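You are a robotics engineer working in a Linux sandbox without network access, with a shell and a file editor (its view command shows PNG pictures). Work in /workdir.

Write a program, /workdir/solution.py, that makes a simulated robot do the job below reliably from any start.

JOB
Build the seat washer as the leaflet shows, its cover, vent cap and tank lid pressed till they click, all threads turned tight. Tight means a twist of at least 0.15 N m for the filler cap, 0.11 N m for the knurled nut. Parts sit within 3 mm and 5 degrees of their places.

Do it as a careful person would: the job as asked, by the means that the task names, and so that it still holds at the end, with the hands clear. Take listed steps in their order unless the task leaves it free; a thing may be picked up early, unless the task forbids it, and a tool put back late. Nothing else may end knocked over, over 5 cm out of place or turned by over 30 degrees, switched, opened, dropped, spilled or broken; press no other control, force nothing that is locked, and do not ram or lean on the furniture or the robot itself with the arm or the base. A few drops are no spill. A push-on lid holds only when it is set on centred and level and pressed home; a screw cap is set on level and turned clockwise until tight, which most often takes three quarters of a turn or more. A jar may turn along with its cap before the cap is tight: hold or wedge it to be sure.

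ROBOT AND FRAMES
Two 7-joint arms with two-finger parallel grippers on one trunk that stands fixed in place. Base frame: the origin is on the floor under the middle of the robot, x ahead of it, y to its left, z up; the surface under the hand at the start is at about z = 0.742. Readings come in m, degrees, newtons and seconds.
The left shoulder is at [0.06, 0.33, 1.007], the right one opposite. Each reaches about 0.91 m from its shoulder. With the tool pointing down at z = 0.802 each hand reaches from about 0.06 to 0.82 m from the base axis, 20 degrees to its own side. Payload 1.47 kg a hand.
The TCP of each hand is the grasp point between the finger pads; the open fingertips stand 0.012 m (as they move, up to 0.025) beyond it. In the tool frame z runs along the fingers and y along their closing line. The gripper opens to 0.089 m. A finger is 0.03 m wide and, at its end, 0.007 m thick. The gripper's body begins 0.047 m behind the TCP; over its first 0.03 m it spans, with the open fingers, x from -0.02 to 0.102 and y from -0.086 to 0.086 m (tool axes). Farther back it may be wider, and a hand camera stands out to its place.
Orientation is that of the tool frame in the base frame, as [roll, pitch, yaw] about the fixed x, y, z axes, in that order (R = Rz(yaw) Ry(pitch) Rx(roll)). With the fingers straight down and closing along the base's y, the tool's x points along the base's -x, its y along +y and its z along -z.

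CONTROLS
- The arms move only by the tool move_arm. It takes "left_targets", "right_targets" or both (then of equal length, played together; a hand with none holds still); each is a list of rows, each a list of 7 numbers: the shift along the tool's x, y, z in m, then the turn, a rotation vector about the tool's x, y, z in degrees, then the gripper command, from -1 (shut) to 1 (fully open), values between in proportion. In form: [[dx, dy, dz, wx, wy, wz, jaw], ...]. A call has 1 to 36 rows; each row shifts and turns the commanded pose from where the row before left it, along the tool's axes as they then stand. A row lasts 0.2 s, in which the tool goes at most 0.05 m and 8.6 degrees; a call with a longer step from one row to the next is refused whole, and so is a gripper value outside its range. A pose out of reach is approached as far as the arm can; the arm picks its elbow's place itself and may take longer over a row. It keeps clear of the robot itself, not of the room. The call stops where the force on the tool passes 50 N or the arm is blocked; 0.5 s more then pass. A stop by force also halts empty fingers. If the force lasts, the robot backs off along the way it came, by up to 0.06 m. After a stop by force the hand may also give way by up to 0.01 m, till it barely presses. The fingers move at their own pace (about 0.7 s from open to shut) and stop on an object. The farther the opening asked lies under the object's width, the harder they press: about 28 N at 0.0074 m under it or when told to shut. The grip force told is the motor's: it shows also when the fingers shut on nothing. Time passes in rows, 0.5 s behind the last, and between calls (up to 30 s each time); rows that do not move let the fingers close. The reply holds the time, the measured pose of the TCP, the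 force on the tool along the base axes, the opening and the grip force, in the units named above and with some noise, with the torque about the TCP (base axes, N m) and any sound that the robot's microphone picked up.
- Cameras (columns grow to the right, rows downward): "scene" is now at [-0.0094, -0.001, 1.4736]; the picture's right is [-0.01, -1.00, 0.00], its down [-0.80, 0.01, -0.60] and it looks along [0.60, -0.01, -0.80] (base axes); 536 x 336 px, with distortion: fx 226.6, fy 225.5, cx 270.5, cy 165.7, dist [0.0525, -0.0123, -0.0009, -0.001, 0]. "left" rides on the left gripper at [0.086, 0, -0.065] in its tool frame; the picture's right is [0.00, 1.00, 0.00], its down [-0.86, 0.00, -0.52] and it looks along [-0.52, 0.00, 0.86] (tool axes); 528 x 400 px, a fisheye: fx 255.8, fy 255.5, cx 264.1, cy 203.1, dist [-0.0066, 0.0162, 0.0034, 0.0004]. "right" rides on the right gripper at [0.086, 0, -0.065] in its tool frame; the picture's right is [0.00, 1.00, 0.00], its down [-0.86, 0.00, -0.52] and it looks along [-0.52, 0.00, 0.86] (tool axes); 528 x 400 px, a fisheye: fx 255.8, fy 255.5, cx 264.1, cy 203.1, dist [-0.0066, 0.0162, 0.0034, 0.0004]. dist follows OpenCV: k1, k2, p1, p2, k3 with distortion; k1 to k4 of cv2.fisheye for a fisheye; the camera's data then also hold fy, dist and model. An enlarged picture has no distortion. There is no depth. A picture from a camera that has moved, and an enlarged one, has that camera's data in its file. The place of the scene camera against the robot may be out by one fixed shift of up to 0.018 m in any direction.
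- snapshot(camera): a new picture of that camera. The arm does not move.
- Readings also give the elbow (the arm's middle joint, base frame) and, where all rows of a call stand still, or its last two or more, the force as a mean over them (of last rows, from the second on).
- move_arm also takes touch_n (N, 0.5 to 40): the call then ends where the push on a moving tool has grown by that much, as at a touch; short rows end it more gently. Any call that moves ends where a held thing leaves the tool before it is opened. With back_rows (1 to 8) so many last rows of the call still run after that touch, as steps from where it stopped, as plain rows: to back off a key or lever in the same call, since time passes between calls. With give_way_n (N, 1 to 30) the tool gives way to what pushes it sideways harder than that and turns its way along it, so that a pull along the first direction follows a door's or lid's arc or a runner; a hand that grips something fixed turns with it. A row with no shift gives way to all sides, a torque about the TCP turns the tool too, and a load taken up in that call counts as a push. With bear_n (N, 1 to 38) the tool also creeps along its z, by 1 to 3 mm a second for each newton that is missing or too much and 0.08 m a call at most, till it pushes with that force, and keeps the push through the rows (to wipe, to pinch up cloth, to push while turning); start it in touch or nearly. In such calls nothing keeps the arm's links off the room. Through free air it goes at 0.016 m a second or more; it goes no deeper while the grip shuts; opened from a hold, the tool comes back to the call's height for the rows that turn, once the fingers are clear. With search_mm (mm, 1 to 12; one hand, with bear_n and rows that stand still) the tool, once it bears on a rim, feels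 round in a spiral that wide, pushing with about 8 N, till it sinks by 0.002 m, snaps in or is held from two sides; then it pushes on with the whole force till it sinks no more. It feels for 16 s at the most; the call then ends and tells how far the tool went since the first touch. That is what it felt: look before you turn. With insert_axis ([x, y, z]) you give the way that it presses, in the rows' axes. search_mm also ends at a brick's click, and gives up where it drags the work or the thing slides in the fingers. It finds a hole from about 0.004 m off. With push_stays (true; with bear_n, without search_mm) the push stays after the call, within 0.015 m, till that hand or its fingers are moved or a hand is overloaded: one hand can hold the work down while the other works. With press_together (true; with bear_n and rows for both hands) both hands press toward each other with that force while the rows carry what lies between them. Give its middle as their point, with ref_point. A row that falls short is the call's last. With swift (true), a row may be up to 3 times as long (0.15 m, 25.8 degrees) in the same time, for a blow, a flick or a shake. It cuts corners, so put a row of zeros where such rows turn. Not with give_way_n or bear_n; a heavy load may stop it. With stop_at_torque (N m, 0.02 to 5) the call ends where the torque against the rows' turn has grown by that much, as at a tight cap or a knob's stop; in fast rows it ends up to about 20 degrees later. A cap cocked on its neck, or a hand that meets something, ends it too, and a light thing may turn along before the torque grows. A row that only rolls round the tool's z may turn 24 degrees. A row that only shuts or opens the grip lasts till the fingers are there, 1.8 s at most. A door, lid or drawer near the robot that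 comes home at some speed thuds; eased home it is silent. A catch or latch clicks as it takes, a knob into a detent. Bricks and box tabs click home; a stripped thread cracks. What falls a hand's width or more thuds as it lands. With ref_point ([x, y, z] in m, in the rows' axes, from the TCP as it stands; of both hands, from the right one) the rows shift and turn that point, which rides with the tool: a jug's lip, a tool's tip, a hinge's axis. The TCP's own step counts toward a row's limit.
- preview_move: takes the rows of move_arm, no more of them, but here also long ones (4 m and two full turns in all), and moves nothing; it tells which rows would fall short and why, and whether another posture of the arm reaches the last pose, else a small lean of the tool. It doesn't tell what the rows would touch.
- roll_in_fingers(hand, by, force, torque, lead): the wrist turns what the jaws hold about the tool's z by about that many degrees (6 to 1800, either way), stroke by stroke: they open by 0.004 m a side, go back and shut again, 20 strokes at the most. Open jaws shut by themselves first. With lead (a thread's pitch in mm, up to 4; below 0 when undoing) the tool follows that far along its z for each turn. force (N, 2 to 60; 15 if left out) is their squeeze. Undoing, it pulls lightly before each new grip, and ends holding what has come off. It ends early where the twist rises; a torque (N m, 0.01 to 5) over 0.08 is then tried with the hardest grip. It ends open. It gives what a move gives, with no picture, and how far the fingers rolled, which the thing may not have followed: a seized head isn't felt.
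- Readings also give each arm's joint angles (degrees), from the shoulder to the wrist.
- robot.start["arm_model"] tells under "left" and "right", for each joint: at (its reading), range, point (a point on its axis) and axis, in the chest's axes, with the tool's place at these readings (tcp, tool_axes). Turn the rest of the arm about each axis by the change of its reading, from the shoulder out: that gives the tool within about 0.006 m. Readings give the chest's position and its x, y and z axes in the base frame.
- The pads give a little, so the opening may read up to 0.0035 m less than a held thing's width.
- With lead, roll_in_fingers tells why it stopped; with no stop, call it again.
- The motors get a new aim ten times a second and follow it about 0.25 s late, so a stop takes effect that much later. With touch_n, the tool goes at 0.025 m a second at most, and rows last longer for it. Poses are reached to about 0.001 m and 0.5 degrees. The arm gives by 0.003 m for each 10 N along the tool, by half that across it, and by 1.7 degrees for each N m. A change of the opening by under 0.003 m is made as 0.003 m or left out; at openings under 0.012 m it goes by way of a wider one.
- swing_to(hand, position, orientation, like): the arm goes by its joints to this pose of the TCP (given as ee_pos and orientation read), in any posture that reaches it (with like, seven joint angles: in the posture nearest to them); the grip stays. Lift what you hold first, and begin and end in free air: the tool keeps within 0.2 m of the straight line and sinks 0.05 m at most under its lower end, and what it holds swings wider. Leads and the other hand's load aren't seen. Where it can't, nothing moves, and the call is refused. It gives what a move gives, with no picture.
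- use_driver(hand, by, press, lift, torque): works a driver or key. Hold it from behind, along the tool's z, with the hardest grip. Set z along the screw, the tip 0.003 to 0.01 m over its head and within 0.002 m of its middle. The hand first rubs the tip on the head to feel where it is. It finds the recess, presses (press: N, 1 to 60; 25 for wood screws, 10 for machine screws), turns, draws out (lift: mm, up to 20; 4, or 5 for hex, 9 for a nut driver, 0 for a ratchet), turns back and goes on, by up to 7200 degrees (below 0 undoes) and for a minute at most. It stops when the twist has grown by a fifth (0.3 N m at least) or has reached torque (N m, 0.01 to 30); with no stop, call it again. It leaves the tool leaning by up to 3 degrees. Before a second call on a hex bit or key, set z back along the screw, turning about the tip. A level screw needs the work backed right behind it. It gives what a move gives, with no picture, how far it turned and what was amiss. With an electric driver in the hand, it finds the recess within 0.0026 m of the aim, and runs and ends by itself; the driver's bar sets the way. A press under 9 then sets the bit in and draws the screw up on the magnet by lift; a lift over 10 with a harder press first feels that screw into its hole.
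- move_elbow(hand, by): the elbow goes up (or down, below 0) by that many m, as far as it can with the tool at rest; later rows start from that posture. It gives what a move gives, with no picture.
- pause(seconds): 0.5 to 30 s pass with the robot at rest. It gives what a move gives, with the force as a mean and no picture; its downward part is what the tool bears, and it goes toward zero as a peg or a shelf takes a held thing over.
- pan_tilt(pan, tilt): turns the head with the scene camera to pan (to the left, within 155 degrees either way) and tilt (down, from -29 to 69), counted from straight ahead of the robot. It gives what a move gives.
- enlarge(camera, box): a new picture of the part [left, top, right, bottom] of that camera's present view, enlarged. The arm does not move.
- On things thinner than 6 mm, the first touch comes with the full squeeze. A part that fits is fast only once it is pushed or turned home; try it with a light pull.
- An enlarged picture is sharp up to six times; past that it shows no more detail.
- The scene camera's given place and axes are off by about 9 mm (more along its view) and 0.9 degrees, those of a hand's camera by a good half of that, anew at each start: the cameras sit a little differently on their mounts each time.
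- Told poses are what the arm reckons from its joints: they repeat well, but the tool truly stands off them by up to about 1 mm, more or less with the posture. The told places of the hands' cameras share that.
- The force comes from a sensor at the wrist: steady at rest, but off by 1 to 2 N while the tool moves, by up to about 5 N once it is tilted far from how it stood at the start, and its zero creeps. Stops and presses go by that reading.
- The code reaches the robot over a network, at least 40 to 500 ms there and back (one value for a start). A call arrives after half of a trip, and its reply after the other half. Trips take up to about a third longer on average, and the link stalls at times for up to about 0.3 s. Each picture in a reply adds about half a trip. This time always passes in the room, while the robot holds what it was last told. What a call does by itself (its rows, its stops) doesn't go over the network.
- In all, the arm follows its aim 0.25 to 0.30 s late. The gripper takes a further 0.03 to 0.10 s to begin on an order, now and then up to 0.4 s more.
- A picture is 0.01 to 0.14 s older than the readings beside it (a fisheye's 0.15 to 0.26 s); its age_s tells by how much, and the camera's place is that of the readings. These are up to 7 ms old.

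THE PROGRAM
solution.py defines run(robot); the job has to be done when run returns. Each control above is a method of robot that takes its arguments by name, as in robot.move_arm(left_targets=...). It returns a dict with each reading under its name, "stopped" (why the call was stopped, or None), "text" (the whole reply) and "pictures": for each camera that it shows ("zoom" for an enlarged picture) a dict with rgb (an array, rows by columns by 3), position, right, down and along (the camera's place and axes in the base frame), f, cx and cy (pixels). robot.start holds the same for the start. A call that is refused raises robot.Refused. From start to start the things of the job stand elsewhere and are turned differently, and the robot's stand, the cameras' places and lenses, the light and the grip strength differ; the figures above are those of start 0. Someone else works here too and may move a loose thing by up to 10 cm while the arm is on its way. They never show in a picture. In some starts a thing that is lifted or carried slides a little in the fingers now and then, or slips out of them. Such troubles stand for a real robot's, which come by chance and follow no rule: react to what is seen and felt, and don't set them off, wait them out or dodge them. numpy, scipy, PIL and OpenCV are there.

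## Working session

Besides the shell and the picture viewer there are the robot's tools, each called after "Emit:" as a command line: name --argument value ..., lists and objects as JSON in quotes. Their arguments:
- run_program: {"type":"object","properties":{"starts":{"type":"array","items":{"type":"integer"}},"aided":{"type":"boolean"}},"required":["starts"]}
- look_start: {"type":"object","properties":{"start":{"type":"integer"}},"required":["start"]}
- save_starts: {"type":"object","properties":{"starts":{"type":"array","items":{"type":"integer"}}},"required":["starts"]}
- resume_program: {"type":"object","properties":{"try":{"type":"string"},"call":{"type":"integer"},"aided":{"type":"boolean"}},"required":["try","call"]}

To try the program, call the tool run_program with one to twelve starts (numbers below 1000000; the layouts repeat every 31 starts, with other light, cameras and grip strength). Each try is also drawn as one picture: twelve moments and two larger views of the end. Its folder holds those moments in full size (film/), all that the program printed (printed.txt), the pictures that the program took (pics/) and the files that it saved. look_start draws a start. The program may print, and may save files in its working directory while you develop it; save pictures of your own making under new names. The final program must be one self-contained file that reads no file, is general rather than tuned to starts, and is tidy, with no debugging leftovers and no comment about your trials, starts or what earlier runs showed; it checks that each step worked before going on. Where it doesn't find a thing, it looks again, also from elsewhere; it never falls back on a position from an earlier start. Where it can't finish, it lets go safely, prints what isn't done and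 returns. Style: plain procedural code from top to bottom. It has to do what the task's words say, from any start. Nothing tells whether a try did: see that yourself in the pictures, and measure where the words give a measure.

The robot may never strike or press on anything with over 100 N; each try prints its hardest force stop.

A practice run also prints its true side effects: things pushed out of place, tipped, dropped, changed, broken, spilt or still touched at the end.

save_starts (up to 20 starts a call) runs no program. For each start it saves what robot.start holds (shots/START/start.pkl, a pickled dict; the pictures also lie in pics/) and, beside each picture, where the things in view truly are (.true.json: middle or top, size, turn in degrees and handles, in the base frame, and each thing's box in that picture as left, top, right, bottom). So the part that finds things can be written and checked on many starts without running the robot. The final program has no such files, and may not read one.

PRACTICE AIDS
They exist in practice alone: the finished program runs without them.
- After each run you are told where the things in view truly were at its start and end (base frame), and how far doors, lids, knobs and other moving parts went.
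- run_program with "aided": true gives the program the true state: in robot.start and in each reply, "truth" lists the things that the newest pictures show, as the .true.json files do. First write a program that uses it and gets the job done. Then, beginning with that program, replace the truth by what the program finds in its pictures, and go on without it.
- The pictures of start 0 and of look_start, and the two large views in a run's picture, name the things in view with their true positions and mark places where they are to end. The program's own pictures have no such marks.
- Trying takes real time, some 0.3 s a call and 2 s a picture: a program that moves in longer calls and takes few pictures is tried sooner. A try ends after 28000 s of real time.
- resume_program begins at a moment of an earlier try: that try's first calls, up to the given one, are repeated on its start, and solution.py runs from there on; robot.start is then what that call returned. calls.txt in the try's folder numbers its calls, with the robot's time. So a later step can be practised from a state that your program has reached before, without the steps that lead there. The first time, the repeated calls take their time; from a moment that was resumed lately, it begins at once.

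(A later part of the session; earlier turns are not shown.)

View /workdir/v.png

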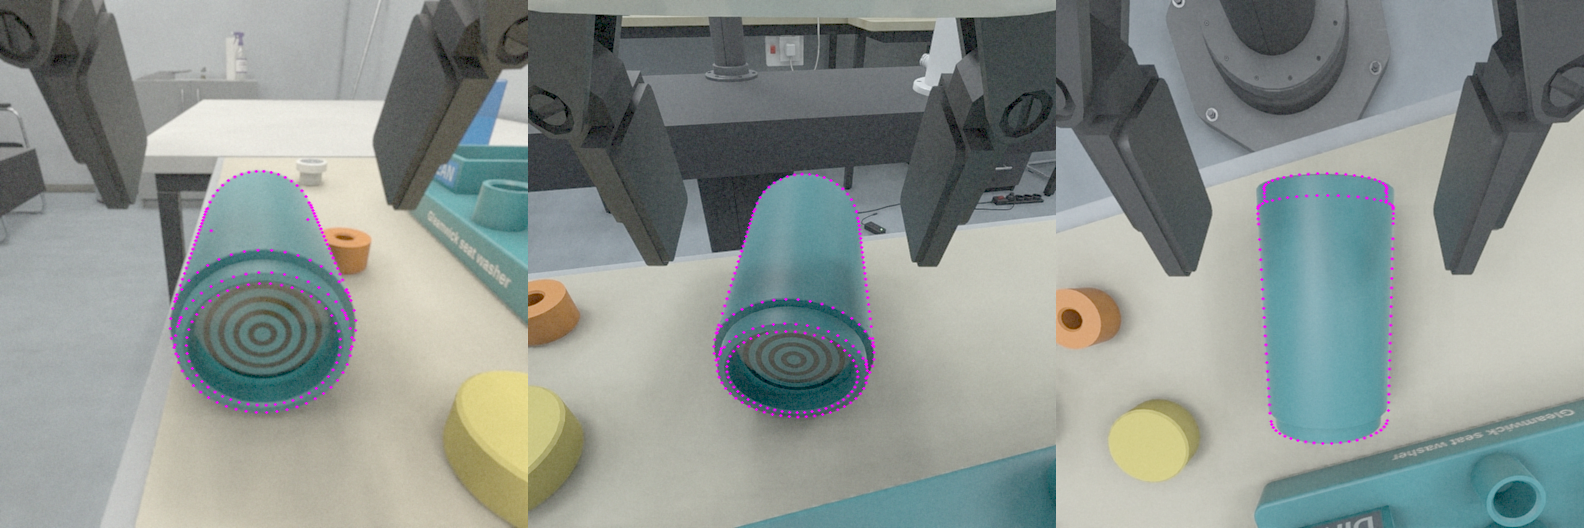

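```bash
cd /workdir && ls && wc -l src/*
```

```text
ba.py
ba2.py
bench_c,d,e.pkl
bench_cur,a,b.pkl
bench_f.pkl
bench_g.pkl
bench_h,i.pkl
bench_off.pkl
bs.sh
build.py
bundle.py
cal0.npy
ctx.py
dev.py
drops.py
dv.py
e.py
e1.py
e40.py
e41.py
e42.py
e43.py
e44.py
e45.py
e46.py
e47.py
e48.py
e49.py
ed.py
edge0.py
fitbase.py
fitbase2.py
fitfinger.py
fitparts.py
lg.py
lib0.py
mont.py
o1.txt
o2.txt
o3.txt
pics
rollcal.pkl
rollcal.py
runs
scalecheck.py
shots
solution.py
sp.py
src
src_034
src_035
src_037
start0
t1.py
t10.py
t11.py
t12.py
t13.py
t14.py
t15.py
t16.py
t17.py
t18.py
t19.py
t2.py
t20.py
t21.py
t22.py
t23.py
t24.py
t25.py
t26.py
t27.py
t28.py
t29.py
t3.py
t30.py
t31.py
t32.py
t33.py
t34.py
t35.py
t4.py
t5.py
t6.py
t7.py
t8.py
t9.py
v.png
v1.png
v2.png
var.py
x1.py
x2.py
x3.py
xlib.py
  125 src/a_geometry.py
  127 src/b_models.py
   23 src/b_steps.py
  184 src/c_vision.py
  216 src/d_motion.py
  123 src/e_looking.py
  325 src/e_survey.py
  216 src/f_planning.py
  254 src/g_handling.py
  158 src/h_threads.py
   64 src/i_main.py
 1815 total
```

```bash
cd /workdir && cat src/a_*.py src/b_*.py
```

```text
"""Builds the seat washer in the order of its leaflet.

Every part has a small model of solids, edges and colours. The hand cameras are
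first calibrated on their own fingers, then the models are matched to pictures
to find the parts, to see how a part sits in the fingers and where it must go.
Lengths are in mm and angles in degrees; a pose is a 4 x 4 matrix.
"""
from collections import namedtuple

import cv2
import numpy as np
from scipy.spatial.transform import Rotation

X, Y, Z = np.eye(3)
FLOOR = 742   # the height of the table


# ---------------------------------------------------------------- poses

def shift(x=0.0, y=0.0, z=0.0):
    pose = np.eye(4)
    pose[:3, 3] = x, y, z
    return pose


def turn(vector, about=(0, 0, 0)):
    """A turn by a rotation vector about a point."""
    pose = np.eye(4)
    pose[:3, :3] = Rotation.from_rotvec(vector, degrees=True).as_matrix()
    pose[:3, 3] = about - pose[:3, :3] @ about
    return pose


def inverse(pose):
    return np.linalg.inv(pose)


def carry(pose, points):
    return np.asarray(points, float) @ pose[:3, :3].T + pose[:3, 3]


def turn_of(pose):
    return Rotation.from_matrix(pose[:3, :3]).as_rotvec(degrees=True)


def unit(vector):
    return vector / (np.linalg.norm(vector, axis=-1, keepdims=True) + 1e-12)


def wrap(angle):
    return (angle + 180) % 360 - 180


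def bearing(vector):
    return np.degrees(np.arctan2(vector[1], vector[0]))


def angle_between(a, b):
    return np.degrees(np.arccos(np.clip(unit(a) @ unit(b), -1, 1)))


def lean_of(pose):
    return angle_between(pose[:3, 2], Z)


def lying(pose):
    return lean_of(pose) > 30


def levelled(pose):
    """The pose with its z axis set upright."""
    return shift(*pose[:3, 3]) @ turn(Z * bearing(pose[:3, 0]))


# ---------------------------------------------------------------- shapes

def tube(radius, low, high, wall=999, at=(0, 0)):
    return [1, *at, radius, radius, low, high, wall]


def block(half_x, half_y, low, high, wall=999, at=(0, 0)):
    return [0, *at, half_x, half_y, low, high, wall]


def distance(solids, points):
    """Signed distance of points from a union of tubes and blocks."""
    is_round, x, y, half_x, half_y, low, high, wall = np.asarray(solids, float).T
    dx = np.abs(points[..., :1] - x)
    dy = np.abs(points[..., 1:2] - y)
    side = np.where(is_round > 0, np.hypot(dx, dy) - half_x, corner(dx - half_x, dy - half_y))
    side = np.maximum(side, -side - wall)
    return corner(side, np.maximum(low - points[..., 2:], points[..., 2:] - high)).min(-1)


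def corner(a, b):
    return np.hypot(np.maximum(a, 0), np.maximum(b, 0)) + np.minimum(np.maximum(a, b), 0)


def ring(radius, z, count=36, at=(0, 0)):
    """Edge samples, each a point and the edge's direction there."""
    a = (np.arange(count) + 0.5) * 2 * np.pi / count
    return np.c_[at[0] + radius * np.cos(a), at[1] + radius * np.sin(a), np.full(count, z),
                 -np.sin(a), np.cos(a), np.zeros(count)]


def line(a, b, count):
    a, b = np.array(a, float), np.array(b, float)
    share = np.linspace(0, 1, count + 2)[1:-1, None]
    return np.c_[a + share * (b - a), np.tile(unit(b - a), (count, 1))]


def oblong(half_x, half_y, z, count=10, at=(0, 0), cut=0):
    x, y = at
    sides = []
    for s in (-1, 1):
        sides.append(line((x - half_x + cut, y + s * half_y, z), (x + half_x - cut, y + s * half_y, z), count))
        sides.append(line((x + s * half_x, y - half_y + cut, z), (x + s * half_x, y + half_y - cut, z), count))
    return np.vstack(sides)


def posts(half_x, half_y, low, high, count=6):
    return np.vstack([line((s * half_x, t * half_y, low), (s * half_x, t * half_y, high), count)
                      for s in (-1, 1) for t in (-1, 1)])


# ---------------------------------------------------------------- the parts
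# A part's frame has its origin in the middle of its foot and z up. "walls" are
# round walls (radius, low, high and, if off the axis, x and y), whose outline depends on the point of view.

def shape(solids, edges, walls=()):
    solids, walls = np.array(solids, float), [(*wall, 0, 0)[:5] for wall in walls]
    return {"solids": solids, "edges": np.vstack(edges), "walls": walls, "height": solids[:, 6].max(),
            "radius": np.where(solids[:, 0] > 0, solids[:, 3] + np.hypot(solids[:, 1], solids[:, 2]),
                               np.hypot(*(np.abs(solids[:, 1:3]) + solids[:, 3:5]).T)).max()}


def span(model):
    """The radius of a ball round a shape's middle that holds all of it."""
    return np.hypot(model["radius"], np.abs(model["solids"][:, 5:7] - model["height"] / 2).max())


def lowest(model, pose):
    return carry(pose, model["edges"][:, :3])[:, 2].min()


def joined(parts):
    """One shape made of several, each given with the place of its foot; all but the first lend it few edge samples."""
    strides = [1] + [max(len(model["edges"]) // 50, 1) for model, _ in parts[1:]]
    return shape(np.vstack([model["solids"] + (0, x, y, 0, 0, z, z, 0) for model, (x, y, z) in parts]),
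                 [model["edges"][::stride] + (*place, 0, 0, 0) for (model, place), stride in zip(parts, strides)],
                 [np.add(wall, (0, z, z, x, y)) for model, (x, y, z) in parts for wall in model["walls"]])


CLEAN_SIDE, DIRTY_SIDE, HOLDER, SWITCH = (-94, 0), (94, 0), (0, -52), (0, 50)
POCKETS = (CLEAN_SIDE, DIRTY_SIDE)
OBLONG = ("clean", "waste", "lid", "nozzle")    # the other parts are round
EITHER_WAY = ("seal", "nut", "foam", "float")   # these have no top or bottom
TURNING_POINTS = {"motor": 27, "clean": 47, "lid": 9.5}   # the middle of the bulk, where that isn't half way up

SHAPES = {
    "base": shape(
        [block(135, 70, 0, 24), tube(25.1, 22, 48, 3), tube(14, 22, 45.5, 3.6, HOLDER), block(14, 9, 22, 30, at=SWITCH)]
        + [block(34, 51, 22, 48, 3.8, at) for at in POCKETS] + [tube(5, 22, 31.5, at=at) for at in POCKETS]
        + [block(30, 5, 22, 32, at=(at[0], y)) for at in POCKETS for y in (-42.4, 42.4)],
        [oblong(135, 69.8, 22.6, 14, cut=12), ring(22.7, 48.2), ring(24.95, 48.2),
         ring(10.3, 44.9, 20, HOLDER), ring(14, 46, 20, HOLDER)]
        + [oblong(30.1, 47.1, 48, 12, at) for at in POCKETS] + [oblong(33.9, 50.7, 48, 12, at) for at in POCKETS]
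        + [ring(4.55, 31.6, 16, at) for at in POCKETS]),
    "seal": shape([tube(12.9, 0, 8.5, 7)], [ring(12.95, 8.6, 48), ring(5.9, 7.9), ring(13, 1.2)], [(12.95, 1, 8.5)]),
    "boot": shape([tube(21.3, 1.3, 36, 2.7), tube(19.7, 0, 4)],
                  [ring(21.3, 35.9, 60), ring(18.2, 35, 48), ring(21.2, 1.3, 48)], [(21.3, 2, 35)]),
    "motor": shape([tube(16, 0, 2), tube(17.8, 1.9, 54), tube(6, 54, 56.5), tube(2.9, 56, 81)],
                   [ring(17.8, 52.6, 48), ring(6, 54.5, 20), ring(3, 79.7, 12), ring(17.85, 8, 48), ring(18, 2.1), ring(16, 0, 24)],
                   [(17.8, 2, 8), (17.7, 8, 52), (3, 58, 79)]),
    "impeller": shape([tube(23.4, 0, 12, 20)],
                      [ring(23.55, 12, 60), ring(11.75, 12), ring(8.05, 12, 24), ring(2.9, 11.9, 16), ring(23.3, 0.2),
                       ring(3.4, 0, 12)]),
    "nut": shape([tube(10.8, 0, 13, 7.4)], [ring(10.75, 13, 48), ring(3, 12.9, 24), ring(10.7, 0.5)], [(10.7, 0, 13)]),
    "cover": shape([tube(28.9, 0, 96.5, 3), tube(25.8, 96, 104, 3.5), tube(26, 92, 95)],
                   [ring(25.9, 104, 48), ring(22.6, 104, 48), ring(28.8, 96.2, 48), ring(28.6, 0.5, 48), ring(26, 0, 24)],
                   [(28.9, 1, 88), (28.9, 88, 96), (25.85, 98, 103.5)]),
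    "foam": shape([tube(21.7, 0, 16.9), tube(20.6, 16, 18)], [ring(21.7, 16.9, 60), ring(21.8, 0.9)], [(21.7, 1, 16)]),
    "vent": shape([tube(29.2, 0, 21), tube(28.2, 20, 22)],
                  [ring(29.3, 21, 48), ring(29.3, 0), ring(26.3, 0)]
                  + [ring(r, 22.1, 20) for r in (21.2, 18.7, 15.85, 13.4, 10.55, 8.1)], [(29.35, 1, 21)]),
    "clean": shape([block(29.2, 46.2, 0, 94.4), tube(16, 94, 114, 4)],
                   [oblong(29.2, 46.15, 94.1, 12, cut=3), oblong(29, 46.15, 1.2, 6, cut=3), posts(29, 45.7, 2, 93),
                    ring(16.05, 114.2), ring(12, 113.2), ring(16.1, 96.8)], [(16.1, 97, 114)]),
    "strainer": shape([tube(10.6, 0, 15), tube(15.4, 15, 22.4), tube(14.8, 22, 23)],
                      [ring(15.4, 22.7, 48), ring(15.4, 15), ring(11, 0, 20)] + [ring(r, 23.2, 20) for r in (11.3, 9.9, 8.2, 6.9)],
                      [(15.4, 15, 22)]),
    "cap": shape([tube(20.8, 0.8, 23), tube(20, 0, 24)],
                 [ring(20, 24, 24), ring(20.9, 23, 60), ring(20.7, 0.8, 60), ring(20, 0, 24), ring(16.6, 0)], [(20.8, 1, 23)]),
    "waste": shape([block(29.2, 46.2, 0, 96, 2.8), tube(6.7, 0, 69), tube(4.5, 69, 87)],
                   [oblong(29.2, 46.2, 95.9, 12), oblong(26.3, 43.4, 96, 8), oblong(29.1, 46.1, 0.5, 6),
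                    posts(29.15, 46.1, 2, 95), ring(4.5, 87, 16)], [(4.5, 70, 86)]),
    "float": shape([tube(14.9, 0, 18, 9.7)], [ring(14.9, 18, 48), ring(5.1, 17.1), ring(14.8, 1.3)], [(14.9, 0, 18)]),
    "lid": shape([block(26, 43, 0, 6), block(29, 46, 6.5, 11.6), block(7.8, 25.4, 11, 26.8)],
                 [oblong(29.1, 45.9, 11.5, 12, cut=2), oblong(29.5, 46.5, 7.8, 12, cut=2), oblong(7.7, 25.5, 26.9, 8, cut=2)]),
    "nozzle": shape([tube(9.5, 0, 45), block(18, 7.7, 45, 62), block(26.6, 7.7, 62, 79), block(25, 4.1, 79, 87.5)],
                    [oblong(25, 4.1, 87.4, 8), oblong(25.1, 4.1, 79.9, 8), oblong(26.7, 7.9, 78.7, 6, cut=2), ring(9.7, 0.5, 20)]
                    + [line((s * 9.8, t * 7.7, 45), (s * 27, t * 7.7, 72.4), 6) for s in (-1, 1) for t in (-1, 1)],
                    [(9.5, 1, 40)]),
    "stand": shape([tube(22.2, 0, 5), tube(15, 5, 26.5, 4.5)], [ring(22.2, 4.7), ring(15, 26.4), ring(10.5, 26.4)],
                   [(15, 6, 26)]),
}


# ---------------------------------------------------------------- the hand

FULLY_OPEN = 88.8
CAMERA_MOUNT = np.array([[0, -0.8558, -0.5173, 86.3], [1, 0, 0, 0], [0, -0.5173, 0.8558, -64.4], [0, 0, 0, 1]])
FINGER_OFFSET = shift(-0.18, 0.15, -1.1) @ turn((0, 0.3, 0.14))   # where the fingers' outline lies against the tool


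def fingertip(gap):
    """How far the fingertips stand beyond the TCP; the linkage swings them out as they close."""
    return np.sqrt(55 ** 2 - (gap / 2 - 9) ** 2) - 29.9


def hand_shape(gap):
    """The fingers and the body as the hand's own camera sees them."""
    tip, edges = fingertip(gap), []
    solids = [block(20, 50, -120, -47), block(37, 50, -300, -77), block(13, 18, -110, -73, at=(-41, 0))]
    for s in (-1, 1):
        pad = s * gap / 2
        solids += [block(15.5, 3.5, tip - 38, tip, at=(0, pad + s * 3.5)),
                   block(7, 4, tip - 38, tip - 8, at=(0, pad + s * 10.5)),
                   block(15, 18, tip - 70, tip - 35, at=(0, pad + s * 18))]
        edges += [line((14.32, pad + s * 3, tip), (14.32, pad + s * 6.5, tip), 8),
                  line((15.65, pad + s * 7.03, tip - 2), (15.65, pad + s * 7.03, tip - 13), 10),
                  line((12, pad, tip - 1), (-12, pad, tip - 1), 12),
                  line((-14.38, pad, tip - 3.5), (-14.38, pad, tip - 31.5), 12)]
        if gap < 30:
            edges += [line((6.73, pad + s * 14.29, tip - 10.5), (6.73, pad + s * 14.29, tip - 23.5), 8),
                      line((13.37, pad + s * 0.2, tip - 1), (13.37, pad + s * 1.6, tip - 1), 3)]
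    return shape(solids, edges)


def hand_balls(gap):
    """Balls (x, y, z, radius) that fill the hand: fingers, linkage, body, wrist and camera."""
    tip, balls = fingertip(gap), []
    for s in (-1, 1):
        pad = s * gap / 2
        balls += [(x, pad + s * 3.5, tip - z, 3.5) for x in (-12.5, -4, 4, 12.5) for z in (3.5, 14, 26)]
        balls += [(x, pad + s * 10, tip - z, 4.5) for x in (-3, 3) for z in (13, 25)]
        balls += [(x, pad + s * y, tip - z, r) for x in (-7, 7) for y, z, r in ((9, 41, 9), (19, 52, 10), (30, 62, 12))]
        balls += [(x, s * y, -62, 15) for x in (-6, 6) for y in (12, 36)] + [(0, s * 13, -110, 38)]
    balls += [(0, 0, -150, 42), (0, 0, -195, 44), (0, 0, -247, 62), (88, 0, -68, 19), (60, 0, -90, 10), (-41, 0, -88, 19)]
    return np.array(balls)


# ---------------------------------------------------------------- the leaflet
# Each step: the part, what it sits on, its place there, how far above that place it first meets
# anything and how far above it comes to rest, the push that gets it there, and how it is made fast.

Step = namedtuple("Step", "name parent place entry rest push fastening")
STEPS = [
    Step("first seal", "base", (*CLEAN_SIDE, 24), 8, 0, 6, None),
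    Step("second seal", "base", (*DIRTY_SIDE, 24), 8, 0, 6, None),
    Step("boot", "base", (0, 0, 24), 26, 0, 8, None),
    Step("motor", "boot", (0, 0, 4), 32, 0, 10, None),
    Step("impeller", "motor", (0, 0, 57.5), 24, 0, 8, None),
    Step("nut", "motor", (0, 0, 69.5), 12, 5.7, 4, "thread"),
    Step("cover", "base", (0, 0, 24), 86, 1.5, 10, "click"),
    Step("foam", "cover", (0, 0, 96), 8, 0, 4, None),
    Step("vent", "cover", (0, 0, 97), 18, 1.5, 10, "click"),
    Step("clean", "base", (*CLEAN_SIDE, 32.7), 16, 0, 10, None),
    Step("strainer", "clean", (0, 0, 99), 15, 0, 5, None),
    Step("cap", "clean", (0, 0, 102), 21, 9, 5, "thread"),
    Step("waste", "base", (*DIRTY_SIDE, 32.7), 16, 0, 10, None),
    Step("float", "waste", (0, 0, 66), 31, 0, 4, None),
    Step("lid", "waste", (0, 0, 90), 7, 1, 10, "click"),
    Step("nozzle", "base", (*HOLDER, 24), 23, 0, 8, None),
]
```

```bash
cd /workdir && cat src/c_*.py src/d_*.py
```

```text
# ---------------------------------------------------------------- matching models to pictures
# A picture is an enlarged (pinhole) view with the camera's pose and the hand it rides on.

def pixels(picture, points):
    local = carry(inverse(picture["camera"]), points)
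    return local[..., :2] / np.maximum(local[..., 2:], 1.0) * picture["f"] + picture["centre"]


def sample(image, at):
    at = np.asarray(at, np.float32)
    flat = at.reshape(-1, at.shape[-2], 2)
    found = [cv2.remap(image, flat[k:k + 30000], None, cv2.INTER_LINEAR, borderMode=cv2.BORDER_REPLICATE)
             for k in range(0, len(flat), 30000)]
    return np.concatenate(found).reshape(at.shape[:-1] + image.shape[2:])


def in_frame(picture, at):
    return ((at > 3) & (at < np.array(picture["rgb"].shape[1::-1]) - 4)).all(-1)


def pixels_per_mm(picture, point):
    return picture["f"] / max(carry(inverse(picture["camera"]), point)[2], 30)


def develop(picture):
    """Adds a smoothed copy with the shadows lifted, and its level of noise."""
    tone = cv2.GaussianBlur(16 * np.sqrt(picture["rgb"].astype(np.float32) + 8), (0, 0), 0.8)
    noise = np.median(np.linalg.norm(np.diff(tone, axis=1), axis=2))
    return dict(picture, tone=tone, noise=max(noise, 0.6), fields={})


def unhidden(points, eye, model, pose, margin):
    """Which points are seen from the eye past a body, found by marching along the lines of sight."""
    points, eye = carry(inverse(pose), points), carry(inverse(pose), eye)
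    ray, length = unit(eye - points), np.linalg.norm(eye - points, axis=1)
    to_middle = Z * model["height"] / 2 - points
    nearest = np.clip((to_middle * ray).sum(1), 0, length)
    size = span(model)
    live = np.flatnonzero(np.linalg.norm(to_middle - nearest[:, None] * ray, axis=1) < size)
    seen, gone = np.ones(len(points), bool), np.full(len(points), 0.8)
    for _ in range(45):
        if not len(live):
            break
        gap = distance(model["solids"], points[live] + ray[live] * gone[live, None])
        seen[live[gap < margin]] = False
        gone[live] += np.maximum(gap, 0.7)
        live = live[(gap >= margin) & (gone[live] < np.minimum(length[live] - 20, nearest[live] + size))]
    return seen


def outline(picture, model, pose, others):
    """The model's edge samples that the picture should show."""
    eye = picture["camera"][:3, 3]
    edges = [model["edges"]]
    for radius, low, high, x, y in model["walls"]:
        local = carry(inverse(pose), eye) - (x, y, 0)
        if np.hypot(*local[:2]) > 1.5 * radius:
            for s in (-1, 1):
                a = np.arctan2(local[1], local[0]) + s * np.arccos(radius / np.hypot(*local[:2]))
                foot = radius * np.array([np.cos(a), np.sin(a), 0]) + (x, y, 0)
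                edges.append(line(foot + Z * low, foot + Z * high, int(np.clip((high - low) / 3, 3, 20))))
    edges = np.vstack(edges)
    edges = edges[in_frame(picture, pixels(picture, carry(pose, edges[:, :3])))]
    if others is None:
        return edges
    edges = edges[unhidden(carry(pose, edges[:, :3]), eye, model, pose, -0.35)]
    for body, place in [(hand_shape(picture["gap"]), picture["tool"] @ FINGER_OFFSET), *others]:
        edges = edges[unhidden(carry(pose, edges[:, :3]), eye, body, place, -0.1)]
    return edges


def edge_normals(picture, pose, edges):
    at = pixels(picture, carry(pose, edges[:, :3]))
    along = unit(pixels(picture, carry(pose, edges[:, :3] + 0.1 * edges[:, 3:])) - at)
    return at, along[:, ::-1] * (1, -1)


def edge_field(picture, level):
    """The direction of edges (as a doubled angle) in the picture made smaller by 2 ** (level / 2).

    If the picture has a gate, only edges beside it count.
    """
    if level not in picture["fields"]:
        factor = 2 ** (-level / 2)
        small = cv2.resize(picture["tone"], None, fx=factor, fy=factor, interpolation=cv2.INTER_AREA)
        dx, dy = cv2.Sobel(small, -1, 1, 0) / 8, cv2.Sobel(small, -1, 0, 1) / 8
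        xx, yy, xy = (dx * dx).sum(2), (dy * dy).sum(2), (dx * dy).sum(2)
        field = np.dstack([xx - yy, 2 * xy]) / (xx + yy + 25 + 4 * np.median(xx + yy))[..., None]
        field[[0, -1]], field[:, [0, -1]] = 0, 0
        if "gate" in picture:
            field *= cv2.dilate(cv2.resize(picture["gate"], field.shape[1::-1], interpolation=cv2.INTER_AREA), None)[..., None]
        picture["fields"][level] = cv2.GaussianBlur(field, (0, 0), 0.7), factor
    return picture["fields"][level]


def sweep(pictures, model, poses, shifts, step, others=()):
    """Tries each pose with each shift and returns the one whose edges run most like the pictures', with its score."""
    best = (0, poses[0])
    for pose in poses:
        total, count = np.zeros(len(shifts)), 1
        for picture in pictures:
            edges = outline(picture, model, pose, others)
            if len(edges) < 8:
                continue
            cell = step * pixels_per_mm(picture, carry(pose, Z * model["height"]))
            field, factor = edge_field(picture, max(0, int(round(2 * np.log2(cell / 1.3)))))
            at, normal = edge_normals(picture, pose, edges)
            apart = np.unique(np.round(at / cell / 1.5) @ (1, 4096), return_index=True)[1]
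            wanted = np.c_[normal[:, 0] ** 2 - normal[:, 1] ** 2, 2 * normal[:, 0] * normal[:, 1]][apart]
            points, moves = carry(inverse(picture["camera"]) @ pose, edges[apart, :3]), shifts @ picture["camera"][:3, :3]
            x, y, z = (np.add.outer(moves[:, k], points[:, k], dtype=np.float32) for k in range(3))
            zoom, centre = np.float32(picture["f"] * factor) / z, np.float32((picture["centre"] + 0.5) * factor - 0.5)
            found = cv2.remap(field, x * zoom + centre[0], y * zoom + centre[1], cv2.INTER_LINEAR)
            total += found.reshape(len(shifts), -1) @ np.float32(wanted.ravel())
            count += len(apart)
        if total.max() / np.sqrt(count) > best[0]:
            best = (total.max() / np.sqrt(count), shift(*shifts[total.argmax()]) @ pose)
    return best


def grid(step, *spans):
    """Shifts on a grid; each span is a direction and how far to go along it either way."""
    shifts = np.zeros((1, 3))
    for direction, reach in spans:
        count = int(np.ceil(reach / step))
        shifts = (shifts[:, None] + np.arange(-count, count + 1)[:, None] * step * direction).reshape(-1, 3)
    return shifts


def nearest_edges(picture, at, normal, window):
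    """For each sample: how far along its normal the likeliest edge lies, in pixels, and its strength."""
    steps = np.arange(-np.ceil(window) - 1, np.ceil(window) + 1.1, 0.5)
    spots = at[:, None] + normal[:, None] * steps[:, None]
    along = normal[:, None, ::-1] * (1, -1)
    profile = sum(sample(picture["tone"], spots + k * along) for k in (-1.2, 0, 1.2)) / 3
    slope, steps = np.linalg.norm(profile[:, 2:] - profile[:, :-2], axis=2), steps[1:-1]
    peaks = (slope[:, 1:-1] > slope[:, :-2]) & (slope[:, 1:-1] >= slope[:, 2:])
    merit = peaks * np.minimum(slope[:, 1:-1], 25) ** 0.7 * np.exp(-1.5 * (steps[1:-1] / window) ** 2)
    rows, k = np.arange(len(at)), merit.argmax(1) + 1
    before, top, after = slope[rows, k - 1], slope[rows, k], slope[rows, k + 1]
    between = 0.25 * (before - after) / np.minimum(before - 2 * top + after, -1e-6)
    return steps[k] + np.clip(between, -0.25, 0.25), top * (merit.max(1) > 0) / picture["noise"]


def refine(views, pose, slack, others=(), axes=np.eye(3), expected=None, windows=(1.5, 1.0, 0.6, 0.4, 0.4)):
    """Fits a pose to the edges in views, which are pairs of a picture and a model.

    slack tells how far the pose may stray from the expected one: three shifts along
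    the axes and three turns about them. Returns the pose, the share of the model's
    edges that were found, and how many were in view.
    """
    expected = pose if expected is None else expected
    middle = Z * views[0][1]["height"] * 0.7
    share, count = 0.0, 0
    for window in windows:
        pivot, rows, found = carry(pose, middle), [], []
        for picture, model in views:
            edges = outline(picture, model, pose, others)
            if not len(edges):
                continue
            scale = pixels_per_mm(picture, pivot)
            at, normal = edge_normals(picture, pose, edges)
            miss, strength = nearest_edges(picture, at, normal, max(window * scale, 1.5))
            points = carry(pose, edges[:, :3])
            moves = [np.broadcast_to(a, points.shape) for a in axes.T] + [np.cross(np.radians(a), points - pivot) for a in axes.T]
            slopes = np.array([((pixels(picture, points + 0.01 * m) - at) * normal).sum(1) * 100 for m in moves]).T
            scatter = np.hypot(0.3, 0.1 * scale)
            rows.append(np.c_[slopes / scatter, miss / scatter, np.clip((strength - 1.5) / 3, 0, 1)])
            found.append((strength > 2.2) & (np.abs(miss) < 2.5 * scatter))
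        if not rows:
            return pose, 0.0, 0
        rows, found = np.vstack(rows), np.concatenate(found)
        share, count = found.mean(), len(found)
        slopes, miss, trust = rows[:, :6], rows[:, 6], rows[:, 7] * min(1, 60 / count)
        strayed = np.r_[(pivot - carry(expected, middle)) @ axes, turn_of(pose @ inverse(expected)) @ axes]
        stiffness, change = 1 / np.square(slack), np.zeros(6)
        for _ in range(6):
            weight = trust / (1 + ((miss - slopes @ change) / (1 + 2 * window)) ** 2) ** 2
            change = np.linalg.solve(slopes.T * weight @ slopes + np.diag(stiffness),
                                     slopes.T * weight @ miss - stiffness * strayed)
        pose = shift(*axes @ change[:3]) @ turn(axes @ change[3:], pivot) @ pose
    return pose, share, count


# ---------------------------------------------------------------- moving the arms

SIDE = {"left": 1, "right": -1}
HIGH = 250    # the height over the table at which an empty hand travels
OVER_ALL = 130   # the height at which it clears any loose part
now = {}      # the robot, its last reply, the cameras' mounts, the openings asked for, what is held and was heard
things = {}   # name -> kind, pose and whether it has been fitted to the washer


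class Trouble(Exception):
    """A step went wrong and has to be tried afresh."""


def call(control, **arguments):
    reply = getattr(now["robot"], control)(**arguments)
    if "clock" in reply:
        now["reply"] = reply
    now["heard"] += str(reply.get("heard") or "")
    return reply


def aim(hand):
    """The pose that the hand was last told, which its rows count from; it follows that more truly than it reads."""
    told = now["told"].get(hand)
    return told if told is not None and miss(hand, told) < 1.6 else tool(hand)


def tool(hand):
    pose = shift(*np.array(now["reply"][hand + "_ee_pos"]) * 1000)
    pose[:3, :3] = Rotation.from_euler("xyz", now["reply"][hand + "_orientation"], degrees=True).as_matrix()
    return pose


def opening(hand):
    return now["reply"][hand + "_finger_gap"] * 1000


def shoulder(hand):
    return np.array([60, 330 * SIDE[hand], 1007])


def pointing(heading, tilt):
    """The fingers down with the camera toward the heading, and tilted to point that way."""
    return turn(Z * heading) @ turn(-Y * tilt) @ turn(X * 180)


def outward(hand, poses):
    """The bearing of the wrist from the shoulder."""
    return bearing((poses[..., :3, 3] - 247 * poses[..., :3, 2] - shoulder(hand)).T)


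def wrist_roll(hand, poses):
    """How far the hand is rolled from the middle of its range, where the camera faces outward."""
    return wrap(bearing(poses[..., :3, 1].T) + 90 - outward(hand, poses))


def spare_reach(hand, poses):
    along = poses[..., :3, 2]
    to_wrist = poses[..., :3, 3] - 247 * along - shoulder(hand)
    height = (to_wrist * along).sum(-1)
    return 648.9 - np.hypot(np.linalg.norm(to_wrist - height[..., None] * along, axis=-1) - 76, height)


def leaned(hand, pose):
    """The pose, leaned outward about the TCP as far as it takes to reach it."""
    axis = np.cross(unit((pose[:3, 3] - shoulder(hand)) * (1, 1, 0)), Z)
    for _ in range(40):
        if spare_reach(hand, pose) > 6:
            break
        pose = turn(axis, pose[:3, 3]) @ pose
    return pose


def roll_between(hand, start, end):
    """The turn about the upright from one pose to another, the way round that keeps the wrist off its stop."""
    roll = wrist_roll(hand, end) - wrist_roll(hand, start) + outward(hand, end) - outward(hand, start)
    return roll if abs(wrap(roll)) > 40 else wrap(roll)


def between(hand, start, end, share):
    roll = roll_between(hand, start, end)
    pose = turn(Z * roll * share) @ turn(turn_of(turn(-Z * roll) @ end @ inverse(start)) * share) @ start
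    pose[:3, 3] = start[:3, 3] + share * (end[:3, 3] - start[:3, 3])
    return pose


def way(hand, start, end, step, bend):
    """The poses of the rows from start to end, at most step and bend apart."""
    count = int(max(np.linalg.norm(end[:3, 3] - start[:3, 3]) / step, abs(roll_between(hand, start, end)) / bend)) + 1
    while True:
        poses = [start] + [leaned(hand, between(hand, start, end, k / count)) for k in range(1, count)] + [end]
        if count > 100 or all(np.linalg.norm(turn_of(b @ inverse(a))) < bend for a, b in zip(poses, poses[1:])):
            return poses[1:]
        count += 1


def row(hand, change=np.eye(4)):
    jaw = np.clip(2 * now["asked"][hand] / FULLY_OPEN - 1, -1, 1)
    return [float(value) for value in (*change[:3, 3] / 1000, *turn_of(change), jaw)]


def move(hand, *goals, step=45, bend=8.4, rest=0, **options):
    """Moves through the goals, then rests for some rows. Returns the reply."""
    poses = [aim(hand)]
    for goal in goals:
        poses += way(hand, poses[-1], goal, step, bend)
    rows = [row(hand, inverse(a) @ b) for a, b in zip(poses, poses[1:])] + [row(hand)] * rest
    for first in range(0, len(rows), 36):
        reply = call("move_arm", **{hand + "_targets": rows[first:first + 36]}, **options)
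        if reply["stopped"]:
            break
    now["told"][hand] = None if reply["stopped"] else poses[-1]
    return reply


def miss(hand, goal):
    """How far the tool is from the goal, counting a degree as a millimetre."""
    change = inverse(tool(hand)) @ goal
    return np.linalg.norm(np.r_[change[:3, 3], turn_of(change)])


def go(hand, *goals, step=45, within=2, **options):
    """Moves through free air and makes sure that the tool has come that near the last goal."""
    for _ in range(3):
        stopped = move(hand, *goals, step=step, rest=2, **options)["stopped"]
        if now["held"] and not holding(now["held"].hand, now["held"].pinch):
            raise Trouble("it slipped out of the fingers")
        if stopped and "left the tool" not in stopped:
            now["lost"] = "base"
            raise Trouble("the arm was stopped on its way")
        if not stopped:
            goals = goals[-1:]
            if miss(hand, goals[0]) < within:
                return
    if miss(hand, goals[-1]) > within + 2:
        raise Trouble("the arm can't reach there")


def lower(hand, *goals):
    """Lowers the open fingers, feeling for what might be in their way."""
    move(hand, *goals, step=5, rest=2, touch_n=5)
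    if miss(hand, goals[-1]) > 3:
        raise Trouble("the fingers met something")


def holding(hand, pinch):
    least = max(pinch.width - pinch.squeeze - 1, 0.7 * pinch.width - 2)
    return least < opening(hand) < pinch.width + 3 and now["reply"][hand + "_grasp_force"] > 0.5


def grip(hand, *gaps):
    """Sets the fingers to one opening after the other and lets them come to rest."""
    rows = []
    for now["asked"][hand] in gaps:
        rows += [row(hand)] * 2
    call("move_arm", **{hand + "_targets": rows + [row(hand)]})


def take_hold(hand, pinch):
    """Shuts the fingers on something, the last of the way gently."""
    grip(hand, max(pinch.width + 2, 13), pinch.width - pinch.squeeze)
    if not holding(hand, pinch):
        raise Trouble("the fingers missed it")


def raised(pose, by):
    return shift(z=by) @ pose


def at_height(hand, pose, height):
    return leaned(hand, raised(pose, FLOOR + height - pose[2, 3]))


def withdraw(hand):
    """Takes the empty hand straight up to where it can travel."""
    if tool(hand)[2, 3] < FLOOR + HIGH - 10:
        height = max(HIGH, tool(hand)[2, 3] - FLOOR + 60)
        go(hand, leaned(hand, raised(tool(hand), 60)), at_height(hand, tool(hand), height), within=20)


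def swing_to(hand, pose):
    """Swings the hand by its joints to a pose, with the elbow up. Returns whether the arm found a way."""
    like = [-SIDE[hand] * outward(hand, pose), -10, 0, 100, 0, 60, SIDE[hand] * wrist_roll(hand, pose)]
    orientation = Rotation.from_matrix(pose[:3, :3]).as_euler("xyz", degrees=True)
    try:
        call("swing_to", hand=hand, position=(pose[:3, 3] / 1000).tolist(), orientation=orientation.tolist(),
             like=[float(angle) for angle in like])
    except now["robot"].Refused:
        return False
    now["told"][hand] = pose
    return True


def swing(hand, pose):
    """Takes the empty hand high over the table to a pose, if need be in several stages."""
    withdraw(hand)
    for share in (0.5, 0.35, 0.65, 0.2):
        if swing_to(hand, pose):
            return
        swing_to(hand, leaned(hand, between(hand, tool(hand), pose, share)))
    go(hand, pose)


def park(hand):
    pose = shift(380, 500 * SIDE[hand], FLOOR + 300) @ pointing(0, 14)
    if miss(hand, pose) > 30:
        swing(hand, pose)


def other(hand):
    return "left" if hand == "right" else "right"


def take_turn(hand):
    """Gets the other hand out of this one's way."""
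    park(other(hand))
```

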